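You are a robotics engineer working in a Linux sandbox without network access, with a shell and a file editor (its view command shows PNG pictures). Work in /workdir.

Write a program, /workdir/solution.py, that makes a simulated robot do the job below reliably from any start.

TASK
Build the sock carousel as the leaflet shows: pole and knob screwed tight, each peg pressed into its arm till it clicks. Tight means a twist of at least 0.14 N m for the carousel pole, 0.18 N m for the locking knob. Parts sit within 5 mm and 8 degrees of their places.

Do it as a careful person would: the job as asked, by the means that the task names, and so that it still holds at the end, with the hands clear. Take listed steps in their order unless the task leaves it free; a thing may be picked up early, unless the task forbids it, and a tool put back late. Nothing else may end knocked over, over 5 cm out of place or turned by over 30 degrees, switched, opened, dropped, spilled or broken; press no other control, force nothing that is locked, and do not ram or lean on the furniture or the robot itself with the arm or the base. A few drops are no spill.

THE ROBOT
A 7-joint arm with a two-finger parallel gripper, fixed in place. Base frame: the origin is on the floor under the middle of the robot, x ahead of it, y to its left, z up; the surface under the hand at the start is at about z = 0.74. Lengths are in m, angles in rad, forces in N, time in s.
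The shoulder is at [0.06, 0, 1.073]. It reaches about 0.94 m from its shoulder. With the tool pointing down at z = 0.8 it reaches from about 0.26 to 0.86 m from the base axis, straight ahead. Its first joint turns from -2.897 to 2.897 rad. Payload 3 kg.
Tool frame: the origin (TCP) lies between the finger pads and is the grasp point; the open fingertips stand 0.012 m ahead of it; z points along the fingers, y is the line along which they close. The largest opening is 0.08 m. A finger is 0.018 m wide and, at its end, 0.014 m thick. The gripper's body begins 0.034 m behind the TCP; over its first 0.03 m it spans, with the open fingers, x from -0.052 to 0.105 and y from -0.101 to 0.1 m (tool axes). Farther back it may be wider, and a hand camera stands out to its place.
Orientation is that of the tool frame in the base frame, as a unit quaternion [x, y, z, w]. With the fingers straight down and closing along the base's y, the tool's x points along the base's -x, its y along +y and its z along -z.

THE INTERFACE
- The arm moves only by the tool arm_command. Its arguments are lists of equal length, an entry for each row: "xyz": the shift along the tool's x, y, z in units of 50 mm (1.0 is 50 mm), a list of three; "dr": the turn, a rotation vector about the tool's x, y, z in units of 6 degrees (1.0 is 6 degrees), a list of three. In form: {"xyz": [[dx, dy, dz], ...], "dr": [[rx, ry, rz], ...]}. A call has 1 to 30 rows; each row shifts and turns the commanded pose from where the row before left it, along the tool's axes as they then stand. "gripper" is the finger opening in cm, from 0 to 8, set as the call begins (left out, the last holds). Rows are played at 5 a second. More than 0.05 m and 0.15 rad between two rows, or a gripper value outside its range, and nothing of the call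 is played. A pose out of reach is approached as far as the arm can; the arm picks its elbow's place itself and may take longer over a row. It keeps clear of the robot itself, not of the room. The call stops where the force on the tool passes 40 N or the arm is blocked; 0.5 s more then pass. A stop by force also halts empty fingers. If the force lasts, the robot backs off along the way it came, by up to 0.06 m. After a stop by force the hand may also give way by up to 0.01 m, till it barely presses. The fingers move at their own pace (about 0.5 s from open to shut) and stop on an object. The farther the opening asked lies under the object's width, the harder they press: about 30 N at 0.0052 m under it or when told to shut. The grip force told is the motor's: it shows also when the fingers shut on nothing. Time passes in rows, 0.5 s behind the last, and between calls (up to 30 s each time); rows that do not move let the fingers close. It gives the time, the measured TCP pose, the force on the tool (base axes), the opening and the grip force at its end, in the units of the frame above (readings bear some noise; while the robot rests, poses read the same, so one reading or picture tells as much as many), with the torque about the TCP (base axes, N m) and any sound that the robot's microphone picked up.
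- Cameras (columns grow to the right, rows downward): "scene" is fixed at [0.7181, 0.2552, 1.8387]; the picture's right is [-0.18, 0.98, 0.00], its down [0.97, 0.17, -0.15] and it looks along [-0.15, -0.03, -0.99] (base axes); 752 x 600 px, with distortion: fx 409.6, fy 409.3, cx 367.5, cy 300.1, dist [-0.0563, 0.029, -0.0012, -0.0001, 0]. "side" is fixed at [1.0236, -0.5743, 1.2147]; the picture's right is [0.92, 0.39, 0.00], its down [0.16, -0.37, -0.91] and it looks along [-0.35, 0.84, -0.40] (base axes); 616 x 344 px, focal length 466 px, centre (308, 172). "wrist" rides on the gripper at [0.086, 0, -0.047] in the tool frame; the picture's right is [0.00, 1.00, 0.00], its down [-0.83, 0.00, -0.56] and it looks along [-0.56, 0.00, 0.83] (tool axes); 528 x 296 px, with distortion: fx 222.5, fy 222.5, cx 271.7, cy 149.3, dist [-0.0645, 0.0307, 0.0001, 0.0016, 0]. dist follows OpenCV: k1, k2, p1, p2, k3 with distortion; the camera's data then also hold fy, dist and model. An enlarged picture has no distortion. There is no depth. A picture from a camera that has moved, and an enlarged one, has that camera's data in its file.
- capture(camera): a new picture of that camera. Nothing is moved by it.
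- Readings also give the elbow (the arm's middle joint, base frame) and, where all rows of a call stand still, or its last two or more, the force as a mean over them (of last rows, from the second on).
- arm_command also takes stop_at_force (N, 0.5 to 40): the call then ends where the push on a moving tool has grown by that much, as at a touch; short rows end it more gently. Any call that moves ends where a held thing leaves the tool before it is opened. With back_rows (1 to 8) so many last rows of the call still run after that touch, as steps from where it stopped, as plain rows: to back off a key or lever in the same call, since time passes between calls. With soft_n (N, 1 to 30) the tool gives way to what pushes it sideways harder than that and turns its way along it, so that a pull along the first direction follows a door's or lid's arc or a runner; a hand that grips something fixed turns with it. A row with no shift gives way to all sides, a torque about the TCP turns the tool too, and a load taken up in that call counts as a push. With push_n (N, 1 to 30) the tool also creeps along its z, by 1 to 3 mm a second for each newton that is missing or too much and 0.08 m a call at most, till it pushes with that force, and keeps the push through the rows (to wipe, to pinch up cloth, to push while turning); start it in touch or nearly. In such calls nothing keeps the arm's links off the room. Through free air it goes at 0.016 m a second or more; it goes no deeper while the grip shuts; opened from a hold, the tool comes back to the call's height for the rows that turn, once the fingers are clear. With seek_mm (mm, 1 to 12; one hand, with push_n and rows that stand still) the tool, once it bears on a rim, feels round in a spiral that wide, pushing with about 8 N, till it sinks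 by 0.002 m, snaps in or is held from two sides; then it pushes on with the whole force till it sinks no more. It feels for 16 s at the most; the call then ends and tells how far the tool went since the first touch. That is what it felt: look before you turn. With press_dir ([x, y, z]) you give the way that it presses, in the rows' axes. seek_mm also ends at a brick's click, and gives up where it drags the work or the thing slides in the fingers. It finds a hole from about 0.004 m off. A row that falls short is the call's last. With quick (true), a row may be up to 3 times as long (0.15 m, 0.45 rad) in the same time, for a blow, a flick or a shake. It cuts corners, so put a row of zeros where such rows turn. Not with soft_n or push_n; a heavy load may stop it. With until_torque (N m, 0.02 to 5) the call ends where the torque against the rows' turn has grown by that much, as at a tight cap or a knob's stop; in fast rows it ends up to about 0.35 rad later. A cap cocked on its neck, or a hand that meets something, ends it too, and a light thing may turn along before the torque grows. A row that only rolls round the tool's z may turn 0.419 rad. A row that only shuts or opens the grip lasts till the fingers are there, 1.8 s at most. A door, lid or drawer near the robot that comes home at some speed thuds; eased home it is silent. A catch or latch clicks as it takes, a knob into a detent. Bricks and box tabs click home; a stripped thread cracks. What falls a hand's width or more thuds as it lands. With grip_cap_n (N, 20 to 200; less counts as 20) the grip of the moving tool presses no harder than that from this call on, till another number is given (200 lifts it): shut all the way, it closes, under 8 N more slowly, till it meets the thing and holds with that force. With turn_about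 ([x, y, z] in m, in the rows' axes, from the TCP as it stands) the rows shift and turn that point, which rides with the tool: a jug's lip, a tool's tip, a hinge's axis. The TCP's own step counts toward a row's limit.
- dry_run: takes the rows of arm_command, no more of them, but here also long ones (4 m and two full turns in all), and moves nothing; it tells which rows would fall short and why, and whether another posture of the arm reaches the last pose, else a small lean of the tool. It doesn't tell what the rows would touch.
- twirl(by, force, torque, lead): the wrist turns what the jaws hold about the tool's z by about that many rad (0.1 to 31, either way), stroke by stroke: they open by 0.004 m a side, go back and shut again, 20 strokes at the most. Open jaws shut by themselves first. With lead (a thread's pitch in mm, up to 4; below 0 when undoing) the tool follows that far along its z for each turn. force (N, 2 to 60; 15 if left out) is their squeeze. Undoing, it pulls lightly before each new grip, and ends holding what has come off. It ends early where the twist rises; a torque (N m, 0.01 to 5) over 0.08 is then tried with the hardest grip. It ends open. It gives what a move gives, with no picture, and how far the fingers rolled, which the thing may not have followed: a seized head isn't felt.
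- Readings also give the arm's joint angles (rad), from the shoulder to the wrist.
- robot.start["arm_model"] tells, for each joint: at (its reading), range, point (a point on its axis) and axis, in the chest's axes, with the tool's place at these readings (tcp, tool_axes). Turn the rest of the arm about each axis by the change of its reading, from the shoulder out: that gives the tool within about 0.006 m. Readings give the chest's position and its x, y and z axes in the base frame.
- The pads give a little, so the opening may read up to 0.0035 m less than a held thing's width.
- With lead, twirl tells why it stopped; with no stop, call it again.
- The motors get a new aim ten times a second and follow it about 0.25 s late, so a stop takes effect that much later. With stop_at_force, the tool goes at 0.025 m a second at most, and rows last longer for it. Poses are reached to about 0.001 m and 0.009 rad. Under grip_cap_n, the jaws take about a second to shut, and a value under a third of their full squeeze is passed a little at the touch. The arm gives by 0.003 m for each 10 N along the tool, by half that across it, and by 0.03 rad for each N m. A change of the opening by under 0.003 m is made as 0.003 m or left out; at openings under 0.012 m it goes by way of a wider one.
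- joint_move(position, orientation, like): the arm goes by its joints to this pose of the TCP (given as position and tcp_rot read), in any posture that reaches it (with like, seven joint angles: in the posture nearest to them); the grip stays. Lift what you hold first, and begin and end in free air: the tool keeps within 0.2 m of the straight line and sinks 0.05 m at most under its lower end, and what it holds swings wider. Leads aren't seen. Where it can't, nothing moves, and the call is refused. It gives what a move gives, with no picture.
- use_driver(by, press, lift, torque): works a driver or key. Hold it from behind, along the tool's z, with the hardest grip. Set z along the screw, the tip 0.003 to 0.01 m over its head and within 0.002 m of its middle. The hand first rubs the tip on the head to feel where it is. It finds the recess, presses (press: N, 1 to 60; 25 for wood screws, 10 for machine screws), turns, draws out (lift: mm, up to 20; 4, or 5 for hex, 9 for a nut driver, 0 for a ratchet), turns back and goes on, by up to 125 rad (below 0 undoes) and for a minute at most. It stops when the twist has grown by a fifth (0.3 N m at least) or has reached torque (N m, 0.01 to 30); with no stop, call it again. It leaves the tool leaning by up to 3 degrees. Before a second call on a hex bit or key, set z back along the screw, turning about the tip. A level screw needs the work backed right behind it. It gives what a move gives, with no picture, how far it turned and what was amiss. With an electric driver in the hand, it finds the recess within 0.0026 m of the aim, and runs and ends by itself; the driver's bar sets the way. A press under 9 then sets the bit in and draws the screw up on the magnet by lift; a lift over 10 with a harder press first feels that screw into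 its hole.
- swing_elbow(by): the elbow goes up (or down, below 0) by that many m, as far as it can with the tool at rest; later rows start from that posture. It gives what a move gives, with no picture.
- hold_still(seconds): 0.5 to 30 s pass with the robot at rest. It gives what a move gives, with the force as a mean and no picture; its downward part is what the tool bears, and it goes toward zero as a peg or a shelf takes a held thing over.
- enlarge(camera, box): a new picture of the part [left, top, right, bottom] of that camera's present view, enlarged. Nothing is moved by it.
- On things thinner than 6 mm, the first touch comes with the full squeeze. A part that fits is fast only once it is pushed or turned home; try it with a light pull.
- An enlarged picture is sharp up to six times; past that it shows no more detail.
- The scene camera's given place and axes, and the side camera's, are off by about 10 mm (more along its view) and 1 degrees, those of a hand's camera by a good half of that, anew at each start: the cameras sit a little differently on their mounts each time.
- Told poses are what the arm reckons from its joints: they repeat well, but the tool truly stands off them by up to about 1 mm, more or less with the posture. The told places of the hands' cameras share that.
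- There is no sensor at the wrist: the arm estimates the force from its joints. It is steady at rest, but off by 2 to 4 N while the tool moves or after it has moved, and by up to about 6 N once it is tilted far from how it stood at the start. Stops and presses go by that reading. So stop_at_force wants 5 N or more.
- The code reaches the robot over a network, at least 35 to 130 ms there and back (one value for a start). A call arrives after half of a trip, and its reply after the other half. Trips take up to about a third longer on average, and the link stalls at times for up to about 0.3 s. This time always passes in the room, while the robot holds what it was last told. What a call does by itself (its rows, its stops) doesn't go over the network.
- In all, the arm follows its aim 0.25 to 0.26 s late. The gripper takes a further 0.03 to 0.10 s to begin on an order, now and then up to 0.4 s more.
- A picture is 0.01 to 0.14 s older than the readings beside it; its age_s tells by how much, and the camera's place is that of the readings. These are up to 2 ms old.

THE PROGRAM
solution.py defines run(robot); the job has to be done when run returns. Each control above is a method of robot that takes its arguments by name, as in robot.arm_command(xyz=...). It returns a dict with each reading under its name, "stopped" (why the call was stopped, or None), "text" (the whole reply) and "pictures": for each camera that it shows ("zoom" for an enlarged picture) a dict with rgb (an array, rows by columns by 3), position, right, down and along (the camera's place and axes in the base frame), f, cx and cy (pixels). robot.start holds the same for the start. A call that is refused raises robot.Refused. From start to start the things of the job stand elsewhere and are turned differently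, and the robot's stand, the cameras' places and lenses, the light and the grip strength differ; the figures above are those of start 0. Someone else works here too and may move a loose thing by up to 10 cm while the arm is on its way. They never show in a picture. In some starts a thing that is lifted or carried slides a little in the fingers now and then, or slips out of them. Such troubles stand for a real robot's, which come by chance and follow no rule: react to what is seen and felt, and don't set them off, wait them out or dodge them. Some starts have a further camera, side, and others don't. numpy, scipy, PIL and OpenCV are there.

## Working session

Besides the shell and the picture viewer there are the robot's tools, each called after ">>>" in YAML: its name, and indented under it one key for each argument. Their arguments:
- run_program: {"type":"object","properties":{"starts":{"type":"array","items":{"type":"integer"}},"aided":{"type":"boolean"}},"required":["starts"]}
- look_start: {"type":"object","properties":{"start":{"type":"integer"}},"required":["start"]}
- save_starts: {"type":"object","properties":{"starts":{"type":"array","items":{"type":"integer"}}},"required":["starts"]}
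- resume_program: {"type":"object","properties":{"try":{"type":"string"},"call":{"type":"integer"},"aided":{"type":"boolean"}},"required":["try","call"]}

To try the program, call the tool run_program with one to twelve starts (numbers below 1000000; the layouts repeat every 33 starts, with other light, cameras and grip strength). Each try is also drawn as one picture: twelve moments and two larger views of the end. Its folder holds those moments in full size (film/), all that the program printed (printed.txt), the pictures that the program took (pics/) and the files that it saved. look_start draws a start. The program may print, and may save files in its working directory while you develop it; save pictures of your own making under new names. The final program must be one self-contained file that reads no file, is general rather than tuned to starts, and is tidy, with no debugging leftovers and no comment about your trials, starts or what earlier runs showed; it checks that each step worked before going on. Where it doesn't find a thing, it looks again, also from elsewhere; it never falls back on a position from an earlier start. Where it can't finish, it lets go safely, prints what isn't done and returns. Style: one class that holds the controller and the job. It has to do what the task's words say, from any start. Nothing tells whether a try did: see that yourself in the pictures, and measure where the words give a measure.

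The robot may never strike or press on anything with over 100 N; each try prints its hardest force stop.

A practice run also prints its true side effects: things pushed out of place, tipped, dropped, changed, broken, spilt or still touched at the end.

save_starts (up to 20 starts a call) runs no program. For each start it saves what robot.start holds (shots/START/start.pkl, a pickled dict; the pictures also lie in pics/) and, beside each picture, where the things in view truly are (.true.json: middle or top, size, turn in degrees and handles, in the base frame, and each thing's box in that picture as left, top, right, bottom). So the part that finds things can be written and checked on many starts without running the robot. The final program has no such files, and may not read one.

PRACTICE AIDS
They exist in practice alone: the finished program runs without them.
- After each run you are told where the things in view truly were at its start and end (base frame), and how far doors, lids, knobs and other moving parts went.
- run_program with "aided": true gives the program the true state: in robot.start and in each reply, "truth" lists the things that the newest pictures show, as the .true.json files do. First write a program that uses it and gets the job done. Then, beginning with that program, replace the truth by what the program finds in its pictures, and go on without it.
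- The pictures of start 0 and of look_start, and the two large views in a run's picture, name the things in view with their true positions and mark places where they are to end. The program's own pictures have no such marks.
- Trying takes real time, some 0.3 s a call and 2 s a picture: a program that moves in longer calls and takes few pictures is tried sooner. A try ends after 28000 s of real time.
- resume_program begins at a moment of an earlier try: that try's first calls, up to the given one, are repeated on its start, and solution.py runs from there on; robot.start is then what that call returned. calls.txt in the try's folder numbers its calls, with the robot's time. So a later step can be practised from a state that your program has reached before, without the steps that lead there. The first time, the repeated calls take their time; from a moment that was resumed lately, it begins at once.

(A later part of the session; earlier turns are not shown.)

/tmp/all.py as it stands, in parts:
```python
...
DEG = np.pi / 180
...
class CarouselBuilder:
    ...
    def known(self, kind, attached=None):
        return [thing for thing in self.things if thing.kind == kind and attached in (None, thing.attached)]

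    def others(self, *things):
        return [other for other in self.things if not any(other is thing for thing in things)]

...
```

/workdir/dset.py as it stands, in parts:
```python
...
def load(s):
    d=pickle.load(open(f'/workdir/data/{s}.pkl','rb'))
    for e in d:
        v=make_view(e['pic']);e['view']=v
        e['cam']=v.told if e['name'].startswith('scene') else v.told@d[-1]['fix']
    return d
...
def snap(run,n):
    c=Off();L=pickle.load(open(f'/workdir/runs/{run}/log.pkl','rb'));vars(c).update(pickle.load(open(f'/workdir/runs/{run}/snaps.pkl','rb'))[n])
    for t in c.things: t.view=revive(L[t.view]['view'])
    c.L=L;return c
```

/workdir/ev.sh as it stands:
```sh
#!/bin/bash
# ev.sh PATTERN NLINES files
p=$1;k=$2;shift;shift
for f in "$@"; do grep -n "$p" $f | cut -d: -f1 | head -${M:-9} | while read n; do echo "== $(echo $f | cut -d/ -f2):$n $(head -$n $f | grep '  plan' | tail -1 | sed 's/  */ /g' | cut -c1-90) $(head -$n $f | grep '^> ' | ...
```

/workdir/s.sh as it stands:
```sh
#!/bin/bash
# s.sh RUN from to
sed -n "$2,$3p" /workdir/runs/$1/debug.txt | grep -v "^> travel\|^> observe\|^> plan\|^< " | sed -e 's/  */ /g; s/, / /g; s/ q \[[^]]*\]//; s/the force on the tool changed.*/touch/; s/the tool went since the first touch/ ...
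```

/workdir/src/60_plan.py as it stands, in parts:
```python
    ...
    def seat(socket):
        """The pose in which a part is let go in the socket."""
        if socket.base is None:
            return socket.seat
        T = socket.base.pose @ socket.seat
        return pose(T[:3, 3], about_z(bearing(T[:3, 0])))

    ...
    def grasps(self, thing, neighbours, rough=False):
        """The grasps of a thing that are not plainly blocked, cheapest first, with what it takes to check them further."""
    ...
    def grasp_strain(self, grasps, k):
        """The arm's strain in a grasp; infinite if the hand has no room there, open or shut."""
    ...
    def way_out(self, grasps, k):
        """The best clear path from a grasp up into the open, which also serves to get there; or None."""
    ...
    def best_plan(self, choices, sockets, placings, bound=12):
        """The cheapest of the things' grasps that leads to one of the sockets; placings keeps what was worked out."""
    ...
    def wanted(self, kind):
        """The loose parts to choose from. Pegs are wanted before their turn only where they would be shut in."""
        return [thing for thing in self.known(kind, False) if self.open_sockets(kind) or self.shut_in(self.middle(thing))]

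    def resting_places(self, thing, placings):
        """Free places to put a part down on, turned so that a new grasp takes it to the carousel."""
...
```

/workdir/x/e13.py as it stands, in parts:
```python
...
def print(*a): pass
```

>>> run_program:
  starts: [50,34,35,36,39,42,43,44,45,47]

```text
start 50: the program ran to its end; ended at 992 s after 417 calls; force stops 0; side effects: none; picture: runs/032_start50/film.png
truly, at the start (base frame, m): weighted carousel foot middle [0.472, 0.352, 0.761], turned -48.0 degrees; slotted hub middle [0.744, 0.26, 0.764], turned -30.0 degrees; carousel arm middle [0.206, 0.389, 0.755], turned -27.0 degrees; carousel arm middle [0.231, 0.439, 0.755], turned -27.0 degrees; carousel arm middle [0.256, 0.489, 0.755], turned -27.0 degrees; carousel arm middle [0.281, 0.539, 0.755], turned -27.0 degrees; carousel arm middle [0.306, 0.589, 0.755], turned -27.0 degrees; carousel pole middle [0.836, 0.194, 0.759], turned 110.0 degrees; locking knob middle [0.805, 0.132, 0.76], turned -12.0 degrees; swivel peg middle [0.605, 0.121, 0.777], turned -30.0 degrees; swivel peg middle [0.648, 0.096, 0.777], turned -30.0 degrees; swivel peg middle [0.721, 0.153, 0.752], turned 71.0 degrees; swivel peg middle [0.843, 0.063, 0.749], turned -19.0 degrees; swivel peg middle [0.778, 0.021, 0.777], turned -30.0 degrees; green peg tray middle [0.744, 0.162, 0.767], turned -30.0 degrees
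truly, at the end (base frame, m): weighted carousel foot middle [0.473, 0.353, 0.761], turned -55.0 degrees; slotted hub middle [0.472, 0.352, 0.91], turned 9.0 degrees; carousel arm middle [0.51, 0.279, 0.904], turned -63.0 degrees; carousel arm middle [0.399, 0.389, 0.904], turned 154.0 degrees; carousel arm middle [0.414, 0.295, 0.904], turned -135.0 degrees; carousel arm middle [0.554, 0.366, 0.904], turned 10.0 degrees; carousel arm middle [0.486, 0.434, 0.904], turned 81.0 degrees; carousel pole middle [0.473, 0.353, 0.856], turned -22.0 degrees; locking knob middle [0.473, 0.353, 0.933], turned 178.0 degrees; swivel peg middle [0.608, 0.375, 0.885], turned 126.0 degrees; swivel peg middle [0.494, 0.487, 0.885], turned 120.0 degrees; swivel peg middle [0.35, 0.413, 0.885], turned 98.0 degrees; swivel peg middle [0.375, 0.257, 0.885], turned -137.0 degrees; swivel peg middle [0.535, 0.231, 0.885], turned 41.0 degrees
The carousel is built.
t 992 cpu 127 0

start 34: the program ran to its end; ended at 1258 s after 503 calls; force stops 0; side effects: none; picture: runs/032_start34/film.png
truly, at the start (base frame, m): weighted carousel foot middle [0.304, 0.587, 0.761], turned 112.0 degrees; slotted hub middle [0.569, 0.587, 0.764], turned -36.0 degrees; carousel arm middle [0.002, 0.473, 0.755], turned -14.0 degrees; carousel arm middle [0.016, 0.528, 0.755], turned -14.0 degrees; carousel arm middle [0.03, 0.582, 0.755], turned -14.0 degrees; carousel arm middle [0.044, 0.636, 0.755], turned -14.0 degrees; carousel arm middle [0.057, 0.69, 0.755], turned -14.0 degrees; carousel pole middle [0.663, 0.561, 0.759], turned -149.0 degrees; locking knob middle [0.629, 0.499, 0.76], turned -17.0 degrees; swivel peg middle [0.498, 0.446, 0.777], turned -17.0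 degrees; swivel peg middle [0.546, 0.431, 0.777], turned -17.0 degrees; swivel peg middle [0.703, 0.482, 0.752], turned 169.0 degrees; swivel peg middle [0.594, 0.453, 0.753], turned 96.0 degrees; swivel peg middle [0.604, 0.4, 0.753], turned 45.0 degrees; green peg tray middle [0.624, 0.517, 0.767], turned -17.0 degrees
truly, at the end (base frame, m): weighted carousel foot middle [0.366, 0.536, 0.761], turned 113.0 degrees; slotted hub middle [0.366, 0.535, 0.91], turned 25.0 degrees; carousel arm middle [0.355, 0.617, 0.904], turned 98.0 degrees; carousel arm middle [0.421, 0.474, 0.904], turned -49.0 degrees; carousel arm middle [0.285, 0.55, 0.904], turned 170.0 degrees; carousel arm middle [0.327, 0.463, 0.904], turned -118.0 degrees; carousel arm middle [0.44, 0.572, 0.904], turned 27.0 degrees; carousel pole middle [0.366, 0.536, 0.856], turned -2.0 degrees; locking knob middle [0.366, 0.536, 0.933], turned -45.0 degrees; swivel peg middle [0.348, 0.671, 0.885], turned -131.0 degrees; swivel peg middle [0.489, 0.596, 0.885], turned 10.0 degrees; swivel peg middle [0.456, 0.433, 0.885], turned -7.0 degrees; swivel peg middle [0.231, 0.56, 0.885], turned 121.0 degrees; swivel peg middle [0.302, 0.415, 0.885], turned -27.0 degrees
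The carousel is built.
t 1258 cpu 268 3 calibrate@28: the views of the foot do not agree; pick@369: the hand does not get at the peg; insert@963: the peg does not go in

start 35: the program ran to its end; ended at 1103 s after 462 calls; force stops 0; side effects: none; picture: runs/032_start35/film.png
truly, at the start (base frame, m): weighted carousel foot middle [0.344, 0.492, 0.761], turned -91.0 degrees; slotted hub middle [0.526, 0.572, 0.76], turned -24.0 degrees; carousel arm middle [0.053, 0.414, 0.755], turned -3.0 degrees; carousel arm middle [0.056, 0.47, 0.755], turned -3.0 degrees; carousel arm middle [0.059, 0.525, 0.755], turned -3.0 degrees; carousel arm middle [0.062, 0.581, 0.755], turned -3.0 degrees; carousel arm middle [0.065, 0.637, 0.755], turned -3.0 degrees; carousel pole middle [0.733, 0.461, 0.759], turned 150.0 degrees; locking knob middle [0.779, 0.39, 0.76], turned -101.0 degrees; swivel peg middle [0.573, 0.322, 0.777], turned -9.0 degrees; swivel peg middle [0.622, 0.314, 0.777], turned -9.0 degrees; swivel peg middle [0.708, 0.413, 0.752], turned 24.0 degrees; swivel peg middle [0.752, 0.338, 0.752], turned 2.0 degrees; swivel peg middle [0.702, 0.352, 0.752], turned 34.0 degrees; green peg tray middle [0.689, 0.41, 0.767], turned -9.0 degrees
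truly, at the end (base frame, m): weighted carousel foot middle [0.344, 0.492, 0.761], turned -101.0 degrees; slotted hub middle [0.344, 0.491, 0.91], turned 99.0 degrees; carousel arm middle [0.262, 0.503, 0.904], turned 173.0 degrees; carousel arm middle [0.307, 0.418, 0.904], turned -117.0 degrees; carousel arm middle [0.417, 0.53, 0.904], turned 28.0 degrees; carousel arm middle [0.331, 0.573, 0.904], turned 99.0 degrees; carousel arm middle [0.403, 0.434, 0.904], turned -44.0 degrees; carousel pole middle [0.344, 0.492, 0.856], turned -22.0 degrees; locking knob middle [0.344, 0.492, 0.933], turned 86.0 degrees; swivel peg middle [0.323, 0.626, 0.885], turned 96.0 degrees; swivel peg middle [0.465, 0.556, 0.885], turned 13.0 degrees; swivel peg middle [0.442, 0.396, 0.885], turned -9.0 degrees; swivel peg middle [0.283, 0.37, 0.885], turned -9.0 degrees; swivel peg middle [0.209, 0.51, 0.885], turned 89.0 degrees
The carousel is built.
t 1102 cpu 173 0

start 36: the program ran to its end; ended at 992 s after 415 calls; force stops 0; side effects: none; picture: runs/032_start36/film.png
truly, at the start (base frame, m): weighted carousel foot middle [0.442, 0.372, 0.761], turned 133.0 degrees; slotted hub middle [0.669, 0.248, 0.764], turned -50.0 degrees; carousel arm middle [0.212, 0.47, 0.755], turned -33.0 degrees; carousel arm middle [0.242, 0.517, 0.755], turned -33.0 degrees; carousel arm middle [0.273, 0.563, 0.755], turned -33.0 degrees; carousel arm middle [0.304, 0.61, 0.755], turned -33.0 degrees; carousel arm middle [0.334, 0.657, 0.755], turned -33.0 degrees; carousel pole middle [0.743, 0.141, 0.759], turned 96.0 degrees; locking knob middle [0.631, 0.138, 0.76], turned -50.0 degrees; swivel peg middle [0.491, 0.164, 0.777], turned -50.0 degrees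; swivel peg middle [0.524, 0.126, 0.777], turned -50.0 degrees; swivel peg middle [0.685, 0.178, 0.752], turned 118.0 degrees; swivel peg middle [0.63, 0.063, 0.752], turned 122.0 degrees; swivel peg middle [0.665, 0.057, 0.753], turned 154.0 degrees; green peg tray middle [0.636, 0.155, 0.767], turned -50.0 degrees; green arm tray middle [0.273, 0.563, 0.746], turned -33.0 degrees
truly, at the end (base frame, m): weighted carousel foot middle [0.443, 0.37, 0.761], turned 125.0 degrees; slotted hub middle [0.443, 0.369, 0.91], turned 15.0 degrees; carousel arm middle [0.487, 0.3, 0.904], turned -57.0 degrees; carousel arm middle [0.448, 0.452, 0.904], turned 87.0 degrees; carousel arm middle [0.522, 0.391, 0.904], turned 16.0 degrees; carousel arm middle [0.366, 0.4, 0.904], turned 159.0 degrees; carousel arm middle [0.391, 0.306, 0.904], turned -129.0 degrees; carousel pole middle [0.443, 0.37, 0.856], turned 23.0 degrees; locking knob middle [0.443, 0.37, 0.933], turned -61.0 degrees; swivel peg middle [0.575, 0.406, 0.885], turned -111.0 degrees; swivel peg middle [0.451, 0.506, 0.885], turned 122.0 degrees; swivel peg middle [0.316, 0.419, 0.885], turned 82.0 degrees; swivel peg middle [0.357, 0.264, 0.885], turned -37.0 degrees; swivel peg middle [0.516, 0.254, 0.885], turned -118.0 degrees
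The carousel is built.
t 991 cpu 121 0

start 39: the program ran to its end; ended at 1043 s after 446 calls; force stops 0; side effects: none; picture: runs/032_start39/film.png
truly, at the start (base frame, m): weighted carousel foot middle [0.366, 0.6, 0.761], turned 174.0 degrees; slotted hub middle [0.568, 0.588, 0.764], turned 87.0 degrees; carousel arm middle [0.035, 0.498, 0.755], turned -19.0 degrees; carousel arm middle [0.054, 0.551, 0.755], turned -19.0 degrees; carousel arm middle [0.072, 0.604, 0.755], turned -19.0 degrees; carousel arm middle [0.09, 0.657, 0.755], turned -19.0 degrees; carousel arm middle [0.108, 0.71, 0.755], turned -19.0 degrees; carousel pole middle [0.613, 0.479, 0.759], turned -173.0 degrees; locking knob middle [0.697, 0.436, 0.76], turned -101.0 degrees; swivel peg middle [0.498, 0.424, 0.777], turned -15.0 degrees; swivel peg middle [0.546, 0.411, 0.777], turned -15.0 degrees; swivel peg middle [0.733, 0.505, 0.756], turned 165.0 degrees; swivel peg middle [0.676, 0.565, 0.752], turned -104.0 degrees; swivel peg middle [0.618, 0.524, 0.752], turned 77.0 degrees; green arm tray middle [0.072, 0.604, 0.746], turned -19.0 degrees
truly, at the end (base frame, m): weighted carousel foot middle [0.365, 0.599, 0.761], turned 175.0 degrees; slotted hub middle [0.365, 0.599, 0.91], turned -123.0 degrees; carousel arm middle [0.286, 0.622, 0.904], turned 163.0 degrees; carousel arm middle [0.32, 0.53, 0.904], turned -123.0 degrees; carousel arm middle [0.442, 0.628, 0.904], turned 21.0 degrees; carousel arm middle [0.416, 0.535, 0.904], turned -51.0 degrees; carousel arm middle [0.363, 0.681, 0.904], turned 91.0 degrees; carousel pole middle [0.365, 0.599, 0.856], turned 150.0 degrees; locking knob middle [0.365, 0.599, 0.933], turned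 43.0 degrees; swivel peg middle [0.29, 0.485, 0.885], turned 77.0 degrees; swivel peg middle [0.451, 0.493, 0.885], turned -134.0 degrees; swivel peg middle [0.234, 0.638, 0.885], turned -101.0 degrees; swivel peg middle [0.492, 0.648, 0.885], turned -39.0 degrees; swivel peg middle [0.362, 0.736, 0.885], turned -179.0 degrees
The carousel is built.
t 1042 cpu 148 0

start 42: the program ran to its end; ended at 1087 s after 463 calls; force stops 0; side effects: none; picture: runs/032_start42/film.png
truly, at the start (base frame, m): weighted carousel foot middle [0.386, 0.582, 0.761], turned -85.0 degrees; slotted hub middle [0.57, 0.478, 0.764], turned -22.0 degrees; carousel arm middle [0.091, 0.582, 0.755], turned -7.0 degrees; carousel arm middle [0.099, 0.638, 0.755], turned -7.0 degrees; carousel arm middle [0.106, 0.694, 0.755], turned -7.0 degrees; carousel arm middle [0.113, 0.749, 0.755], turned -7.0 degrees; carousel arm middle [0.12, 0.805, 0.755], turned -7.0 degrees; carousel pole middle [0.669, 0.361, 0.759], turned -83.0 degrees; locking knob middle [0.565, 0.38, 0.76], turned 61.0 degrees; swivel peg middle [0.453, 0.321, 0.777], turned -22.0 degrees; swivel peg middle [0.499, 0.302, 0.777], turned -22.0 degrees; swivel peg middle [0.557, 0.301, 0.752], turned -22.0 degrees; swivel peg middle [0.768, 0.388, 0.749], turned 129.0 degrees; swivel peg middle [0.669, 0.427, 0.752], turned -34.0 degrees; green peg tray middle [0.585, 0.38, 0.767], turned -22.0 degrees
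truly, at the end (base frame, m): weighted carousel foot middle [0.386, 0.582, 0.761], turned -89.0 degrees; slotted hub middle [0.386, 0.581, 0.91], turned 97.0 degrees; carousel arm middle [0.375, 0.663, 0.904], turned 98.0 degrees; carousel arm middle [0.46, 0.618, 0.904], turned 27.0 degrees; carousel arm middle [0.305, 0.597, 0.904], turned 170.0 degrees; carousel arm middle [0.442, 0.522, 0.904], turned -46.0 degrees; carousel arm middle [0.347, 0.509, 0.904], turned -118.0 degrees; carousel pole middle [0.386, 0.582, 0.856], turned 23.0 degrees; locking knob middle [0.386, 0.582, 0.933], turned 36.0 degrees; swivel peg middle [0.508, 0.642, 0.885], turned -4.0 degrees; swivel peg middle [0.368, 0.717, 0.885], turned -179.0 degrees; swivel peg middle [0.321, 0.461, 0.885], turned -26.0 degrees; swivel peg middle [0.251, 0.606, 0.885], turned 60.0 degrees; swivel peg middle [0.48, 0.483, 0.885], turned -38.0 degrees
The carousel is built.
t 1086 cpu 176 0

start 43: the program ran to its end; ended at 1035 s after 445 calls; force stops 0; side effects: none; picture: runs/032_start43/film.png
truly, at the start (base frame, m): weighted carousel foot middle [0.633, 0.331, 0.761], turned -121.0 degrees; slotted hub middle [0.864, 0.212, 0.764], turned -99.0 degrees; carousel arm middle [0.349, 0.475, 0.755], turned -53.0 degrees; carousel arm middle [0.394, 0.509, 0.755], turned -53.0 degrees; carousel arm middle [0.439, 0.542, 0.755], turned -53.0 degrees; carousel arm middle [0.484, 0.576, 0.755], turned -53.0 degrees; carousel arm middle [0.529, 0.609, 0.755], turned -53.0 degrees; carousel pole middle [0.918, 0.074, 0.759], turned 80.0 degrees; locking knob middle [0.809, 0.089, 0.76], turned -140.0 degrees; swivel peg middle [0.687, 0.112, 0.777], turned -57.0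 degrees; swivel peg middle [0.714, 0.07, 0.777], turned -57.0 degrees; swivel peg middle [0.845, -0.036, 0.756], turned 117.0 degrees; swivel peg middle [0.768, -0.014, 0.777], turned -57.0 degrees; swivel peg middle [0.86, 0.025, 0.752], turned 99.0 degrees; green arm tray middle [0.439, 0.542, 0.746], turned -53.0 degrees
truly, at the end (base frame, m): weighted carousel foot middle [0.633, 0.331, 0.761], turned -121.0 degrees; slotted hub middle [0.633, 0.331, 0.91], turned -6.0 degrees; carousel arm middle [0.562, 0.289, 0.904], turned -149.0 degrees; carousel arm middle [0.651, 0.25, 0.904], turned -77.0 degrees; carousel arm middle [0.715, 0.323, 0.904], turned -6.0 degrees; carousel arm middle [0.666, 0.406, 0.904], turned 66.0 degrees; carousel arm middle [0.571, 0.385, 0.904], turned 139.0 degrees; carousel pole middle [0.633, 0.331, 0.856], turned -60.0 degrees; locking knob middle [0.633, 0.331, 0.933], turned 62.0 degrees; swivel peg middle [0.685, 0.108, 0.777], turned -57.0 degrees; swivel peg middle [0.53, 0.421, 0.885], turned 20.0 degrees; swivel peg middle [0.688, 0.456, 0.885], turned 157.0 degrees; swivel peg middle [0.769, 0.317, 0.885], turned 130.0 degrees; swivel peg middle [0.662, 0.197, 0.885], turned -44.0 degrees; green peg tray middle [0.828, 0.083, 0.767], turned -56.0 degrees
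The carousel is not finished, for the hand does not get at the peg. Still to be fitted: peg.
t 1035 cpu 95 14 pick@284: the hand does not get at the peg; travel@738: there is no free way for the hand; travel@897: the hand was stopped on its way; pick@919: the hand does not get at the peg; pick@927: the hand does not get at the peg

start 44: the program ran to its end; ended at 948 s after 414 calls; force stops 0; side effects: none; picture: runs/032_start44/film.png
truly, at the start (base frame, m): weighted carousel foot middle [0.469, 0.413, 0.761], turned -177.0 degrees; slotted hub middle [0.719, 0.306, 0.764], turned -113.0 degrees; carousel arm middle [0.162, 0.455, 0.755], turned -26.0 degrees; carousel arm middle [0.186, 0.505, 0.755], turned -26.0 degrees; carousel arm middle [0.211, 0.556, 0.755], turned -26.0 degrees; carousel arm middle [0.235, 0.606, 0.755], turned -26.0 degrees; carousel arm middle [0.259, 0.657, 0.755], turned -26.0 degrees; carousel pole middle [0.845, 0.197, 0.83], turned -8.0 degrees; locking knob middle [0.704, 0.1, 0.76], turned 51.0 degrees; swivel peg middle [0.581, 0.135, 0.777], turned -27.0 degrees; swivel peg middle [0.626, 0.113, 0.777], turned -27.0 degrees; swivel peg middle [0.77, 0.098, 0.753], turned 20.0 degrees; swivel peg middle [0.807, 0.227, 0.752], turned 172.0 degrees; swivel peg middle [0.775, 0.198, 0.752], turned -2.0 degrees; green arm tray middle [0.211, 0.556, 0.746], turned -26.0 degrees; green peg tray middle [0.717, 0.184, 0.767], turned -27.0 degrees
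truly, at the end (base frame, m): weighted carousel foot middle [0.469, 0.413, 0.761], turned -178.0 degrees; slotted hub middle [0.469, 0.413, 0.91], turned 8.0 degrees; carousel arm middle [0.409, 0.357, 0.904], turned -137.0 degrees; carousel arm middle [0.551, 0.423, 0.904], turned 7.0 degrees; carousel arm middle [0.485, 0.494, 0.904], turned 79.0 degrees; carousel arm middle [0.504, 0.339, 0.904], turned -65.0 degrees; carousel arm middle [0.397, 0.453, 0.904], turned 151.0 degrees; carousel pole middle [0.469, 0.413, 0.856], turned -145.0 degrees; locking knob middle [0.469, 0.413, 0.933], turned 25.0 degrees; swivel peg middle [0.495, 0.547, 0.885], turned 101.0 degrees; swivel peg middle [0.605, 0.43, 0.885], turned -20.0 degrees; swivel peg middle [0.349, 0.48, 0.885], turned -164.0 degrees; swivel peg middle [0.369, 0.32, 0.885], turned -31.0 degrees; swivel peg middle [0.527, 0.29, 0.885], turned -22.0 degrees
The carousel is built.
t 948 cpu 115 0

start 45: the program ran to its end; ended at 953 s after 441 calls; force stops 0; side effects: none; picture: runs/032_start45/film.png
truly, at the start (base frame, m): weighted carousel foot middle [0.598, 0.294, 0.761], turned -176.0 degrees; slotted hub middle [0.778, 0.214, 0.764], turned 78.0 degrees; carousel arm middle [0.315, 0.307, 0.755], turned -7.0 degrees; carousel arm middle [0.322, 0.363, 0.755], turned -7.0 degrees; carousel arm middle [0.329, 0.418, 0.755], turned -7.0 degrees; carousel arm middle [0.336, 0.474, 0.755], turned -7.0 degrees; carousel arm middle [0.344, 0.53, 0.755], turned -7.0 degrees; carousel pole middle [0.907, 0.092, 0.759], turned 55.0 degrees; locking knob middle [0.853, 0.142, 0.76], turned 68.0 degrees; swivel peg middle [0.648, 0.072, 0.777], turned -34.0 degrees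; swivel peg middle [0.69, 0.044, 0.777], turned -34.0 degrees; swivel peg middle [0.869, 0.019, 0.756], turned 130.0 degrees; swivel peg middle [0.81, 0.056, 0.752], turned 165.0 degrees; swivel peg middle [0.885, -0.054, 0.748], turned 154.0 degrees; green arm tray middle [0.329, 0.418, 0.746], turned -7.0 degrees
truly, at the end (base frame, m): weighted carousel foot middle [0.597, 0.292, 0.761], turned -180.0 degrees; slotted hub middle [0.597, 0.293, 0.91], turned -69.0 degrees; carousel arm middle [0.527, 0.336, 0.904], turned 148.0 degrees; carousel arm middle [0.679, 0.297, 0.904], turned 4.0 degrees; carousel arm middle [0.533, 0.241, 0.904], turned -141.0 degrees; carousel arm middle [0.627, 0.216, 0.904], turned -69.0 degrees; carousel arm middle [0.618, 0.372, 0.904], turned 75.0 degrees; carousel pole middle [0.597, 0.292, 0.856], turned -45.0 degrees; locking knob middle [0.597, 0.292, 0.933], turned -91.0 degrees; swivel peg middle [0.632, 0.425, 0.885], turned -8.0 degrees; swivel peg middle [0.733, 0.301, 0.885], turned 6.0 degrees; swivel peg middle [0.491, 0.206, 0.885], turned 27.0 degrees; swivel peg middle [0.646, 0.165, 0.885], turned -51.0 degrees; swivel peg middle [0.481, 0.365, 0.885], turned 38.0 degrees
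The carousel is built.
t 952 cpu 103 1 pick@247: the fingers did not close on the hub

start 47: the program ran to its end; ended at 964 s after 423 calls; force stops 1, the hardest at 40 N; side effects: none; picture: runs/032_start47/film.png
truly, at the start (base frame, m): weighted carousel foot middle [0.486, 0.475, 0.761], turned 98.0 degrees; slotted hub middle [0.699, 0.322, 0.764], turned -42.0 degrees; carousel arm middle [0.179, 0.573, 0.755], turned -42.0 degrees; carousel arm middle [0.217, 0.615, 0.755], turned -42.0 degrees; carousel arm middle [0.254, 0.657, 0.755], turned -42.0 degrees; carousel arm middle [0.291, 0.699, 0.755], turned -42.0 degrees; carousel arm middle [0.329, 0.74, 0.755], turned -42.0 degrees; carousel pole middle [0.798, 0.253, 0.83], turned -42.0 degrees; locking knob middle [0.728, 0.189, 0.76], turned 136.0 degrees; swivel peg middle [0.535, 0.214, 0.777], turned -42.0 degrees; swivel peg middle [0.572, 0.18, 0.777], turned -42.0 degrees; swivel peg middle [0.689, 0.238, 0.752], turned 81.0 degrees; swivel peg middle [0.815, 0.218, 0.753], turned 155.0 degrees; swivel peg middle [0.739, 0.275, 0.752], turned 65.0 degrees; green peg tray middle [0.68, 0.225, 0.767], turned -42.0 degrees; green arm tray middle [0.254, 0.657, 0.746], turned -42.0 degrees
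truly, at the end (base frame, m): weighted carousel foot middle [0.486, 0.475, 0.761], turned 97.0 degrees; slotted hub middle [0.487, 0.475, 0.91], turned -54.0 degrees; carousel arm middle [0.409, 0.5, 0.904], turned 162.0 degrees; carousel arm middle [0.535, 0.409, 0.904], turned -54.0 degrees; carousel arm middle [0.565, 0.501, 0.904], turned 18.0 degrees; carousel arm middle [0.486, 0.557, 0.904], turned 90.0 degrees; carousel arm middle [0.438, 0.409, 0.904], turned -126.0 degrees; carousel pole middle [0.486, 0.475, 0.856], turned -147.0 degrees; locking knob middle [0.486, 0.475, 0.933], turned -61.0 degrees; swivel peg middle [0.617, 0.518, 0.885], turned -21.0 degrees; swivel peg middle [0.486, 0.612, 0.885], turned -121.0 degrees; swivel peg middle [0.567, 0.365, 0.885], turned -28.0 degrees; swivel peg middle [0.406, 0.365, 0.885], turned -99.0 degrees; swivel peg middle [0.357, 0.517, 0.885], turned 109.0 degrees
The carousel is built.
t 963 cpu 98 1 pick@369: the arm is not in the fingers
```

```bash
cd /workdir; grep -n "^@\|^!\|  plan\|> slide\|> jump\|> return" runs/032_start43/debug.txt | sed 's/  */ /g' | cut -c1-130 | sed -n '8,20p;38,100p'; ./ev.sh "passed 40\|force on the tool passed\|stopped" 4 runs/032_start47/debug.txt | head -20; grep -n "40 N" runs/032_start47/debug.txt | head -3
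```

```text
209: plan hub [815. 286. 760.] c1.2 slant 15 lean 0 w24 o38 2 in_hand [-9. 0. 43.8]
218: plan hub [815. 285. 761.] c0.8 slant 15 lean 0 w24 o38 2 in_hand [-9.4 -0. 43.7]
251:@ 109 advance arm 0
254: plan none [array([637., 185., 785.])]
256:! pick RuntimeError('the hand does not get at the peg')
257:@ 109 advance arm 1
261: plan arm [437. 543. 753.] c1.0 slant 0 lean 0 w7 o21 2 in_hand [-50. -0. 14.]
276: plan arm [438. 543. 753.] c0.4 slant 0 lean 0 w7 o21 2 in_hand [-50.1 -0. 13.7]
310:@ 134 advance arm 0
314: plan arm [483. 577. 753.] c0.9 slant 0 lean 0 w7 o21 2 in_hand [50. -0. 16.9]
328: plan arm [482. 578. 753.] c0.4 slant 15 lean 0 w7 o21 2 in_hand [44.3 -0. 30.1]
355:@ 155 advance arm 0
359: plan arm [392. 510. 753.] c0.7 slant 0 lean 0 w7 o21 2 in_hand [-49.8 -0. 14.8]
657: plan peg [799. 30. 759.] c1.0 slant 23 lean 0 w22 o36 2 in_hand [-41.3 0. 37.6]
667:! travel RuntimeError('there is no free way for the hand')
670:@ 300 advance peg 1
696:@ 312 advance peg 0
720:@ 324 advance peg 0
724: plan peg [811. 90. 754.] c1.9 slant 10 lean 6 w22 o36 2 in_hand [-50.1 -0. 19.7]
734: plan peg [811. 88. 755.] c1.4 slant 10 lean 6 w22 o36 2 in_hand [-50.1 -0. 19.8]
763:@ 344 advance peg 0
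787:@ 356 advance peg 0
791: plan peg [664. 143. 785.] c2.3 slant 30 lean 0 w22 o36 2 in_hand [31. 0. 53.7]
801: plan peg [665. 142. 785.] c1.3 slant 15 lean 0 w22 o36 2 in_hand [16.2 -0. 59.9]
810: plan peg [665. 143. 785.] c1.4 slant 15 lean 0 w22 o36 2 in_hand [16. 0. 59.9]
838:@ 377 advance peg 0
866:@ 387 advance peg 0
870: plan peg [637. 186. 785.] c10.6 slant 75 lean 0 w22 o36 3 in_hand [-58.4 0. 15.7]
875:> jump
878:! travel RuntimeError('the hand was stopped on its way')
879:@ 392 advance peg 1
883: plan peg [637. 186. 785.] c10.5 slant 75 lean 0 w22 o36 3 in_hand [-58.4 0. 15.7]
894: plan none [array([637., 185., 785.])]
896:! pick RuntimeError('the hand does not get at the peg')
897:@ 397 advance peg 2
909: plan none [array([638., 184., 785.])]
911:! pick RuntimeError('the hand does not get at the peg')
912:@ 400 advance peg 3
934: plan none [array([637., 186., 785.])]
936:! pick RuntimeError('the hand does not get at the peg')
937:@ 409 advance peg 4
949: plan none [array([637., 186., 785.])]
951:! pick RuntimeError('the hand does not get at the peg')
952:@ 412 advance peg 5
963: plan none [array([637., 186., 785.])]
965:! pick RuntimeError('the hand does not get at the peg')
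966:@ 414 advance peg 6
977: plan none [array([637., 185., 785.])]
979:! pick RuntimeError('the hand does not get at the peg')
980:@ 416 advance peg 7
991: plan none [array([637., 184., 785.])]
993:! pick RuntimeError('the hand does not get at the peg')
994:@ 418 advance peg 8
1005: plan none [array([637., 185., 785.])]
1007:! pick RuntimeError('the hand does not get at the peg')
1008:@ 420 advance peg 9
1020: plan none [array([638., 185., 785.])]
1022:! pick RuntimeError('the hand does not get at the peg')
1023:@ 423 advance peg 10
1035: plan none [array([638., 185., 785.])]
1037:! pick RuntimeError('the hand does not get at the peg')
1038:@ 426 advance peg 11
1051: plan peg [639. 183. 785.] c11.1 slant 75 lean 0 w22 o36 3 in_hand [-59.9 -0. 16. ]
1061: plan none [array([637., 185., 785.])]
1063:! pick RuntimeError('the hand does not get at the peg')
1064:> return_tray
1065:> slide peg tray
== 032_start47:115  plan pole [799. 253. 818.] c0.0 slant 0 lean 0 w12 o26 2 in_hand [ -0.6 0. 152. ] > travel
 .37 70.3 [486.6 475.5 937.3] F [-1.3 -0.3 0.0] o 0.0119
 .38 71.1 [486. 476.7 936. ] F [-0.6 -0.3 0.8] o 0.0119
 .39 71.9 [486.6 475.6 937. ] F [0.0 0.0 0.8] o 0.0119
 .40 73.5 [486.6 475. 927.2] F [-0.7 -0.1 0.3] o 0.0119 stopped in row 3: the force on the tool changed by as much as was asked
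== 032_start47:203  plan hub [700. 321. 761.] c0.4 slant 0 lean 0 w24 o38 2 in_hand [-0.3 0. 43.5] > travel
 .93 225.4 [486.4 475.5 991.9] F [0.0 0.7 0.2] o 0.022
 .94 226.2 [486.5 475.5 991.9] F [0.0 0.5 0.1] o 0.022
 .95 227.0 [487. 474.8 991.8] F [0.1 0.4 0.5] o 0.022
 .96 230.4 [487.3 474.6 938.5] F [0.0 -0.8 1.6] o 0.022 stopped in row 12: the force on the tool changed by as much as was asked
== 032_start47:344  plan arm [215. 616. 753.] c0.3 slant 0 lean 0 w7 o21 2 in_hand [-50.1 0. 13.5] > travel
 .151 313.4 [516.1 434.6 947.4] F [0.0 0.4 1.6] o 0.007
 .154 314.6 [516.4 434.9 941. ] F [-1.2 0.0 1.5] o 0.007
 .157 315.7 [516.5 434.9 935.1] F [-0.7 -0.4 1.5] o 0.007
 .158 316.9 [516.3 435.2 931.1] F [-1.6 0.0 2.8] o 0.007 stopped in row 3: the force on the tool changed by as much as was asked
== 032_start47:345  plan arm [215. 616. 753.] c0.3 slant 0 lean 0 w7 o21 2 in_hand [-50.1 0. 13.5] > travel
 .154 314.6 [516.4 434.9 941. ] F [-1.2 0.0 1.5] o 0.007
 .157 315.7 [516.5 434.9 935.1] F [-0.7 -0.4 1.5] o 0.007
 .158 316.9 [516.3 435.2 931.1] F [-1.6 0.0 2.8] o 0.007 stopped in row 3: the force on the tool changed by as much as was asked
 .159 322.6 [517.5 433. 908.9] F [0.1 0.4 2.9] o 0.007 the tool went since the first touch: [0.0009 -0.0022 -0.0223] stopped in row 2: it sank and bears again or is held 
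446:   .201 388.9 [300.9 764.5 761.3] F [1.1, -0.2, 2.9] Mz 0.23 o 0.0063 q [1.1, 1.3, 0.2, 0.9, 0.1, 0.9, 1.9] stopped in row 1: the force on the tool passed its limit at 40 N (the readings are from after the stop); the c
```

View /workdir/runs/032_start43/film.png

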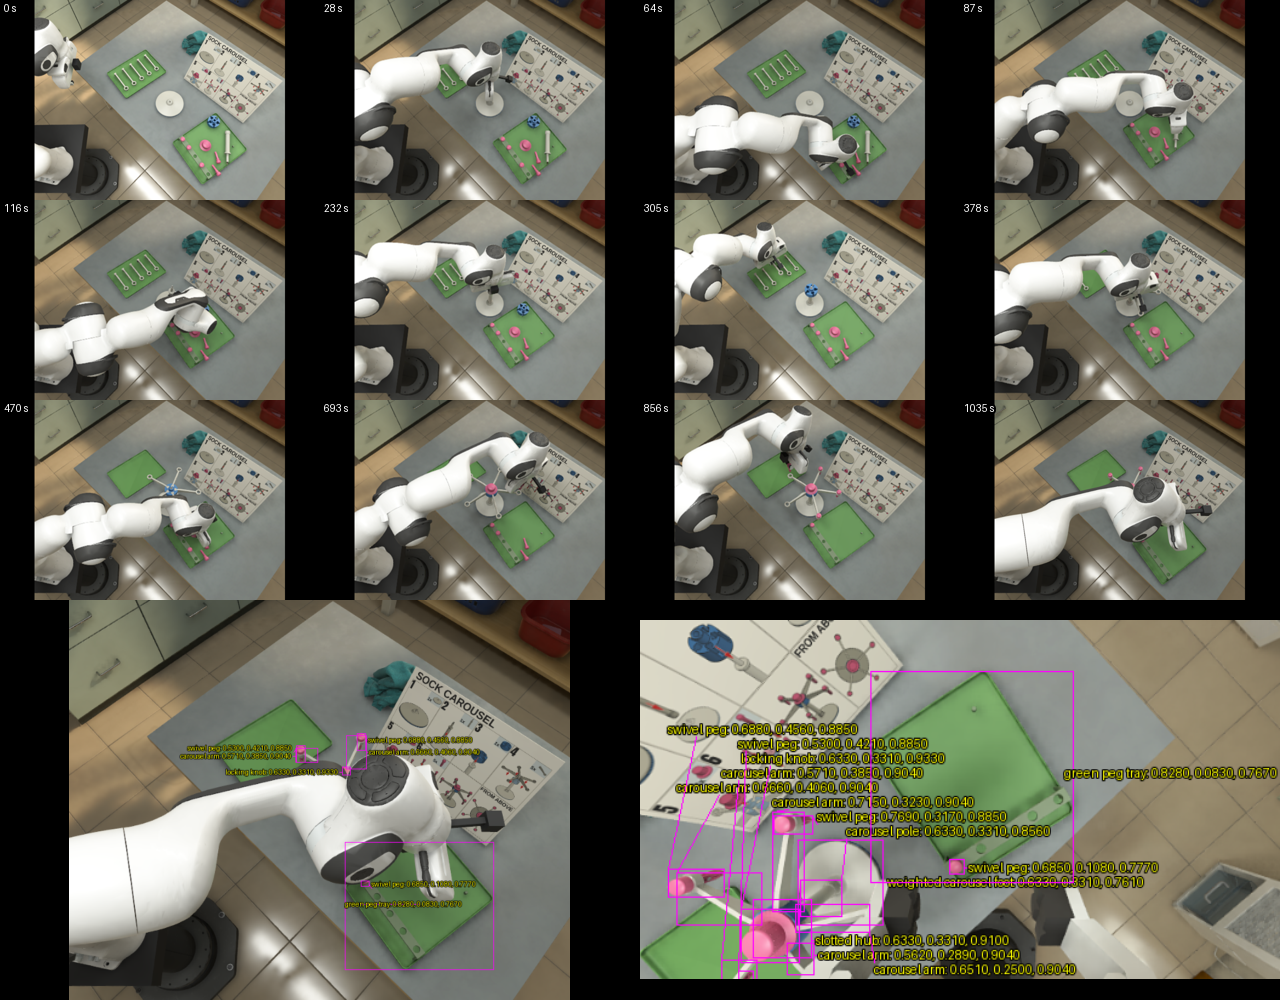

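```bash
cd /workdir && ./s.sh 032_start47 415 452; grep -n "^@\|^!\|  plan" runs/032_start34/debug.txt | sed 's/  */ /g' | cut -c1-130 | grep -A2 -B2 "^[0-9]*:!\|plan peg \[49"
```

```text
 .190 366.7 [304.4 761.8 761. ] F [0.2 1.4 2.2] Mz 0.3 o 0.021
 .191 367.8 [304.5 761.8 761.3] F [1.8 0.4 3.7] Mz 0.2 o 0.0063
 .192 369.6 [304.2 761.4 797.2] F [1.1 1.7 1.9] Mz 0.08 o 0.0 stopped in row 5: the held thing left the tool; the commanded pose is now the measured one
! pick RuntimeError('the arm is not in the fingers')
@ 192 advance arm 1
> attach arm
> pick arm
 .193 370.9 [304.5 761.4 797.3] F [1.2 1.9 2.0] Mz 0.1 o 0.0801
> view_from 0.36
 .194 373.3 [ 329.8 739.4 1021.7] F [1.3 1.1 2.4] Mz 0.34 o 0.0801
look 50
 fit peg tray [50] match [0.] n 0 [0. 0. 0.] [0. 0. 0. 0.] at [679.1 222.7 740. ] tilt 0.0
 fit peg tray [50] match [0.] n 0 [0. 0. 0.] [0. 0. 0. 0.] at [679.1 222.7 740. ] tilt 0.0
 found arm [323. 744.8 752.6] tilt 0 merit 1.97
 plan arm [323. 745. 753.] c0.7 slant 15 lean 0 w7 o21 2 in_hand [44.6 0. 29.5]
 .196 381.6 [ 329.7 739.5 1021.4] F [1.0 1.1 2.4] Mz 0.34 o 0.0213
 .197 383.9 [301.2 764.6 820.2] F [0.3 1.0 2.0] Mz 0.2 o 0.0213
look 51
 fit peg tray [51] match [0.] n 0 [0. 0. 0.] [0. 0. 0. 0.] at [679.1 222.7 740. ] tilt 0.0
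 fit peg tray [51] match [0.] n 0 [0. 0. 0.] [0. 0. 0. 0.] at [679.1 222.7 740. ] tilt 0.0
 fit arm [51] match [1.] n 92 [-0.4 0.5 0.2] [-0.7 -0.8 -0. 0. ] at [263.9 798.5 742.7] tilt 1.1
 plan arm [323. 745. 753.] c0.5 slant 15 lean 0 w7 o21 2 in_hand [44.2 0. 30.3]
 .199 385.1 [301.3 764.6 820.8] F [0.3 0.9 2.1] Mz 0.18 o 0.0213
 .200 388.1 [300.8 764.8 761.1] F [0.3 0.7 2.4] Mz 0.18 o 0.0213
 .201 388.9 [300.9 764.5 761.3] F [1.1 -0.2 2.9] Mz 0.23 o 0.0063 stopped in row 1: the force on the tool passed its limit at 40 N (the readings are from after the stop);
 .202 392.0 [301.2 764.5 820.4] F [1.2 1.2 1.8] Mz 0.1 o 0.0063
> insert
 .203 399.6 [ 416.9 618.9 1056.5] F [-0.2 1.1 3.0] Mz 0.07 o 0.0063
 .204 404.5 [456.2 434.5 970.3] F [0.8 -0.1 1.4] Mz 0.22 o 0.0063
50:! calibrate RuntimeError('the views of the foot do not agree')
143:@ 45 advance pole 0
147: plan pole [653. 555. 758.] c2.1 slant 15 lean 0 w22 o36 stage 2 in_hand [-77.9 0. -18.3]
--
306:@ 134 advance arm 0
309: plan none [array([497., 445., 785.])]
311:! pick RuntimeError('the hand does not get at the peg')
312:@ 134 advance arm 1
316: plan arm [ 54. 692. 753.] c0.9 slant 0 lean 0 w7 o21 2 in_hand [50. 0. 17.]
--
676:@ 310 advance peg 0
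700:@ 322 advance peg 0
704: plan peg [497. 446. 785.] c2.2 slant 30 lean 0 w22 o36 2 in_hand [31. 0. 53.7]
713: plan peg [499. 445. 785.] c1.5 slant 30 lean 0 w22 o36 2 in_hand [31.1 -0. 53.6]
737:@ 339 advance peg 0
768:@ 352 advance peg 0
--
800: plan peg [ 66. 654. 755.] c0.9 slant 30 lean 0 w22 o36 2 in_hand [41. 0. 35.]
811: plan peg [ 64. 656. 756.] c0.8 slant 38 lean 0 w22 o36 2 in_hand [37.2 0. 39.3]
838:! insert RuntimeError('the peg does not go in')
840:@ 386 advance peg 1
863:@ 398 advance peg 0
```

```bash
cd /workdir && cat > a3.py <<'E'
from dset import *
import time
c=snap('032_start43',109)
t=c.wanted('peg')[0]
g=c.grasps(t,c.others(t))
ok=[k for k in g.order if c.grasp_strain(g,k)<np.inf and c.way_out(g,k)]
print(len(g.order),len(ok),sorted(set(np.round(np.arccos(-g.tools[ok,2,2])/DEG))))
pl=c.resting_places(t,{});print([(np.round(p.seat[:3,3]*1e3),round(p.cost,1)) for p in pl])
t0=time.time();print(c.best_plan([g],pl,{},50),time.time()-t0)
E
OMP_NUM_THREADS=1 python3 a3.py; sed -n 1,123p src/30_shapes.py | grep -n -i "rack\|peg" | cut -c1-220; sed -n 1,38p src/47_hand.py
```

```text
67:def tray_shape(half_width, with_rack):
72:    if not with_rack:
74:    near, far = RACK_LINE - 11.8, RACK_LINE + 11.8
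78:    rims += [rim(circle(8, 54, (x, RACK_LINE), 16)[::-1]) for x in RACK_HOLES]
96:RACK_LINE, RACK_HOLES = -104.8, (-100, -50, 0, 50, 100)
99:    'peg tray': tray_shape(124.6, True),
109:    'peg': make_shape('pink', [lathe((11, 46.5), (11, 55.8), (10.3, 57), (6, 59.4), (1, 60)), lathe((7.6, 35.5), (7.6, 46.5)),


# ---------------------------------------------------------------- the hand and its grasps

# Boxes (x, x, y, y, z, z in mm) in the tool's axes, mirrored in y. Those of the palm carry a small margin.
PALM = np.reshape([(-25, 25, 0, 104, -50, -33.2), (-34, 34, 0, 104, -104, -48), (-54, 0, 0, 20, -88, -38),
                   (0, 108, 0, 26, -104, -33.2), (-50, 50, 0, 50, -240, -104)], (-1, 3, 2)) * MM
FINGER = np.reshape([(-8.8, 8.8, 0, 14, -6, 12), (-10.5, 10.5, 0, 20, -15, -6), (-10.5, 10.5, 0, 26.5, -34, -15)], (-1, 3, 2)) * MM
# Balls (x, y, z and radius in mm) round the wrist and the forearm, in the forearm's axes, and how far they may sway.
FOREARM = np.array([(0, 0, 0, 68), (0, 75, 0, 65), (0, 85, -70, 48), (0, 70, -140, 48), (0, 20, -210, 70), (0, 0, -290, 75)]) * MM
SWAY = np.array([0, 35, -35]) * MM
RELEASE, RETREAT, HOVER = 10 * MM, 45 * MM, 35 * MM
# Where parts are gripped: the point and the width in mm, and a cost.
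SITES = {
    'pole': [((0, 0, 152), 12, 0), ((0, 0, 95), 22, 0.2), ((0, 0, 80), 22, 0.1), ((0, 0, 62), 22, 0.1),
             ((0, 0, 45), 22, 0.4), ((0, 0, 28), 22, 0.8), ((0, 0, 137), 12, 0.6)],
    'hub': [((0, 0, 35), 24, 0), ((0, 0, 17), 64, 0.8)],
    'arm': [((50, 0, 14), 7, 0), ((70, 0, 11), 7, 0.7), ((95, 0, 9), 7, 1.2)],
    'arm on its side': [((36, 0, 11), 22, 0), ((137, 0, 5), 10, 0.3)],
    'knob': [((0, 0, 19), 38, 0), ((0, 0, 1), 60.6, 2.0)],
    'peg': [((0, 0, 52), 22, 0), ((0, 0, 37), 15.2, 1.0), ((0, 0, 24), 11, 1.2), ((0, 0, 10), 9, 1.6)],
}


def backed(tool, distance=RETREAT):
    return tool @ pose(-distance * Z)


def hand_distance(points, opening, cap):
    """How near points, given in the tool's axes, come to the hand: below zero inside it, and cap at most."""
    points, gap = np.column_stack([points[:, 0], np.abs(points[:, 1]), points[:, 2]]), cap
    for boxes in (*PALM[:, None], FINGER + [[0], [opening / 2], [0]]):
        (x0, y0, z0), (x1, y1, z1) = boxes[..., 0].min(0) - cap, boxes[..., 1].max(0) + cap
        near = points[(points[:, 2] > z0) & (points[:, 2] < z1) & (points[:, 1] < y1) & (points[:, 0] > x0) & (points[:, 0] < x1), None]
        if len(near):
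            beyond = np.maximum(boxes[..., 0] - near, near - boxes[..., 1])
            gap = min(gap, (np.linalg.norm(np.maximum(beyond, 0), axis=2) + np.minimum(beyond.max(2), 0)).min())
    return gapTraceback (most recent call last):
  File "/workdir/a3.py", line 4, in <module>
    t=c.wanted('peg')[0]
      ~~~~~~~~~~~~~~~^^^
IndexError: list index out of range
```

```bash
cd /workdir && cat > a3.py <<'E'
from dset import *
import time
S=pickle.load(open('runs/032_start43/snaps.pkl','rb'));print(list(S))
c=snap('032_start43',109);c0=snap('032_start43',max(k for k in S if k<109))
c.things=c.others(*c.known('peg'))+c0.known('peg')
t=c.wanted('peg')[0]
g=c.grasps(t,c.others(t))
ok=[k for k in g.order if c.grasp_strain(g,k)<np.inf and c.way_out(g,k)]
print(len(g.order),len(ok),sorted(set(np.round(np.arccos(-g.tools[ok,2,2])/DEG))))
pl=c.resting_places(t,{});print([(np.round(p.seat[:3,3]*1e3),round(p.cost,1)) for p in pl])
t0=time.time();print(c.best_plan([g],pl,{},50),time.time()-t0)
E
OMP_NUM_THREADS=1 python3 a3.py; sed -n 60,82p src/30_shapes.py; sed -n 109,123p src/30_shapes.py; grep -n "'peg'" src/45_spot.py
```

```text
[21, 53, 87, 109, 134, 155, 179, 203, 223, 240, 260, 281, 291, 300, 312, 324, 344, 356, 377, 387, 392, 397, 400, 409, 412, 414, 416, 418, 420, 423, 426]
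733 94 [np.float64(0.0), np.float64(15.0), np.float64(30.0), np.float64(45.0), np.float64(60.0)]
[(array([394., 626., 750.]), np.float64(0.0)), (array([879., 186., 750.]), np.float64(0.1)), (array([371., 586., 750.]), np.float64(0.2)), (array([337., 581., 750.]), np.float64(0.2)), (array([403., 550., 750.]), np.float64(0.5)), (array([445., 509., 750.]), np.float64(0.6)), (array([389., 536., 750.]), np.float64(0.7)), (array([840., 147., 750.]), np.float64(0.7)), (array([431., 494., 750.]), np.float64(0.8)), (array([278., 534., 750.]), np.float64(1.0)), (array([726.,  97., 750.]), np.float64(1.2)), (array([415., 608., 750.]), np.float64(1.2))]
None 0.34998011589050293
    side = [(24.7, 6.9, 22), (24.7, 3.5, 22), (49.5, 3.5, 22), (124, 3.5, 10.2)]
    top = side[::-1] + [(15, 6.9, 22), (15, -6.9, 22)] + [(x, -y, z) for x, y, z in side]
    return make_shape('white', [block((15, 24.7), (-6.9, 6.9), (0, 22)), web, np.vstack([ring, ring * (1, 1, 0)])],
                      [rim(top, False), rim(np.roll(ring, -22, 0)[:37], False),
                       rim(circle(8, 10, (RING_RADIUS / MM, 0))[::-1])], outlined=False)


def tray_shape(half_width, with_rack):
    x, y = half_width, 150
    solids = [block((-x, x), (-y, y), (0, 4))]
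    for side in (1, -1):
        solids += [block((side * x, side * (x - 3)), (-y, y), (4, 12)), block((-x, x), (side * y, side * (y - 3)), (4, 12))]
    if not with_rack:
        return make_shape('green', solids, floor=4.5)
    near, far = RACK_LINE - 11.8, RACK_LINE + 11.8
    solids += [block((-117, 117), (near, far), (47.5, 54)), lathe((4, 4), (4, 14), centre=(70, 105), count=8)]
    solids += [block((side * 117, side * 113.4), (near, far), (4, 47.5)) for side in (1, -1)]
    rims = [rim([(-117, near, 54), (117, near, 54), (117, far, 54), (-117, far, 54)])]
    rims += [rim(circle(8, 54, (x, RACK_LINE), 16)[::-1]) for x in RACK_HOLES]
    return make_shape('green', solids, rims, floor=4.5)


def leaflet_shape():
    'peg': make_shape('pink', [lathe((11, 46.5), (11, 55.8), (10.3, 57), (6, 59.4), (1, 60)), lathe((7.6, 35.5), (7.6, 46.5)),
                               np.vstack([block((-5.8, 5.8), (-4, 4), (10.6, 35.5)), block((-3.6, 3.6), (-4, 4), (0,))])]),
}
# Shadows blur the outline of a hub or an arm that stands on something; otherwise it counts.
OUTLINES = {**SHAPES, 'arm': Record(**{**vars(SHAPES['arm']), 'outlined': True}), 'hub': Record(**{**vars(SHAPES['hub']), 'rims': []})}


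def lying(thing):
    return thing.pose[2, 2] < 0.9


def overturned(thing):
    """Whether a part has to be set upright before it can go on."""
    return lying(thing) and thing.kind in ('hub', 'arm', 'knob')

158:TILTS = {'arm tray': [(0, 0)], 'peg tray': [(0, 0)], 'leaflet': [(0, 0)], 'foot': [(0, 0)], 'pole': [(0, 88.4)], 'peg': [(0, 82)],
165:         'arm': (0.6, 0.6, 1.57, 0.6), 'knob': (0.5, 0.5, 1.25, 0.4), 'peg': (0.45, 0.5, 1.2, 0.15)}
```

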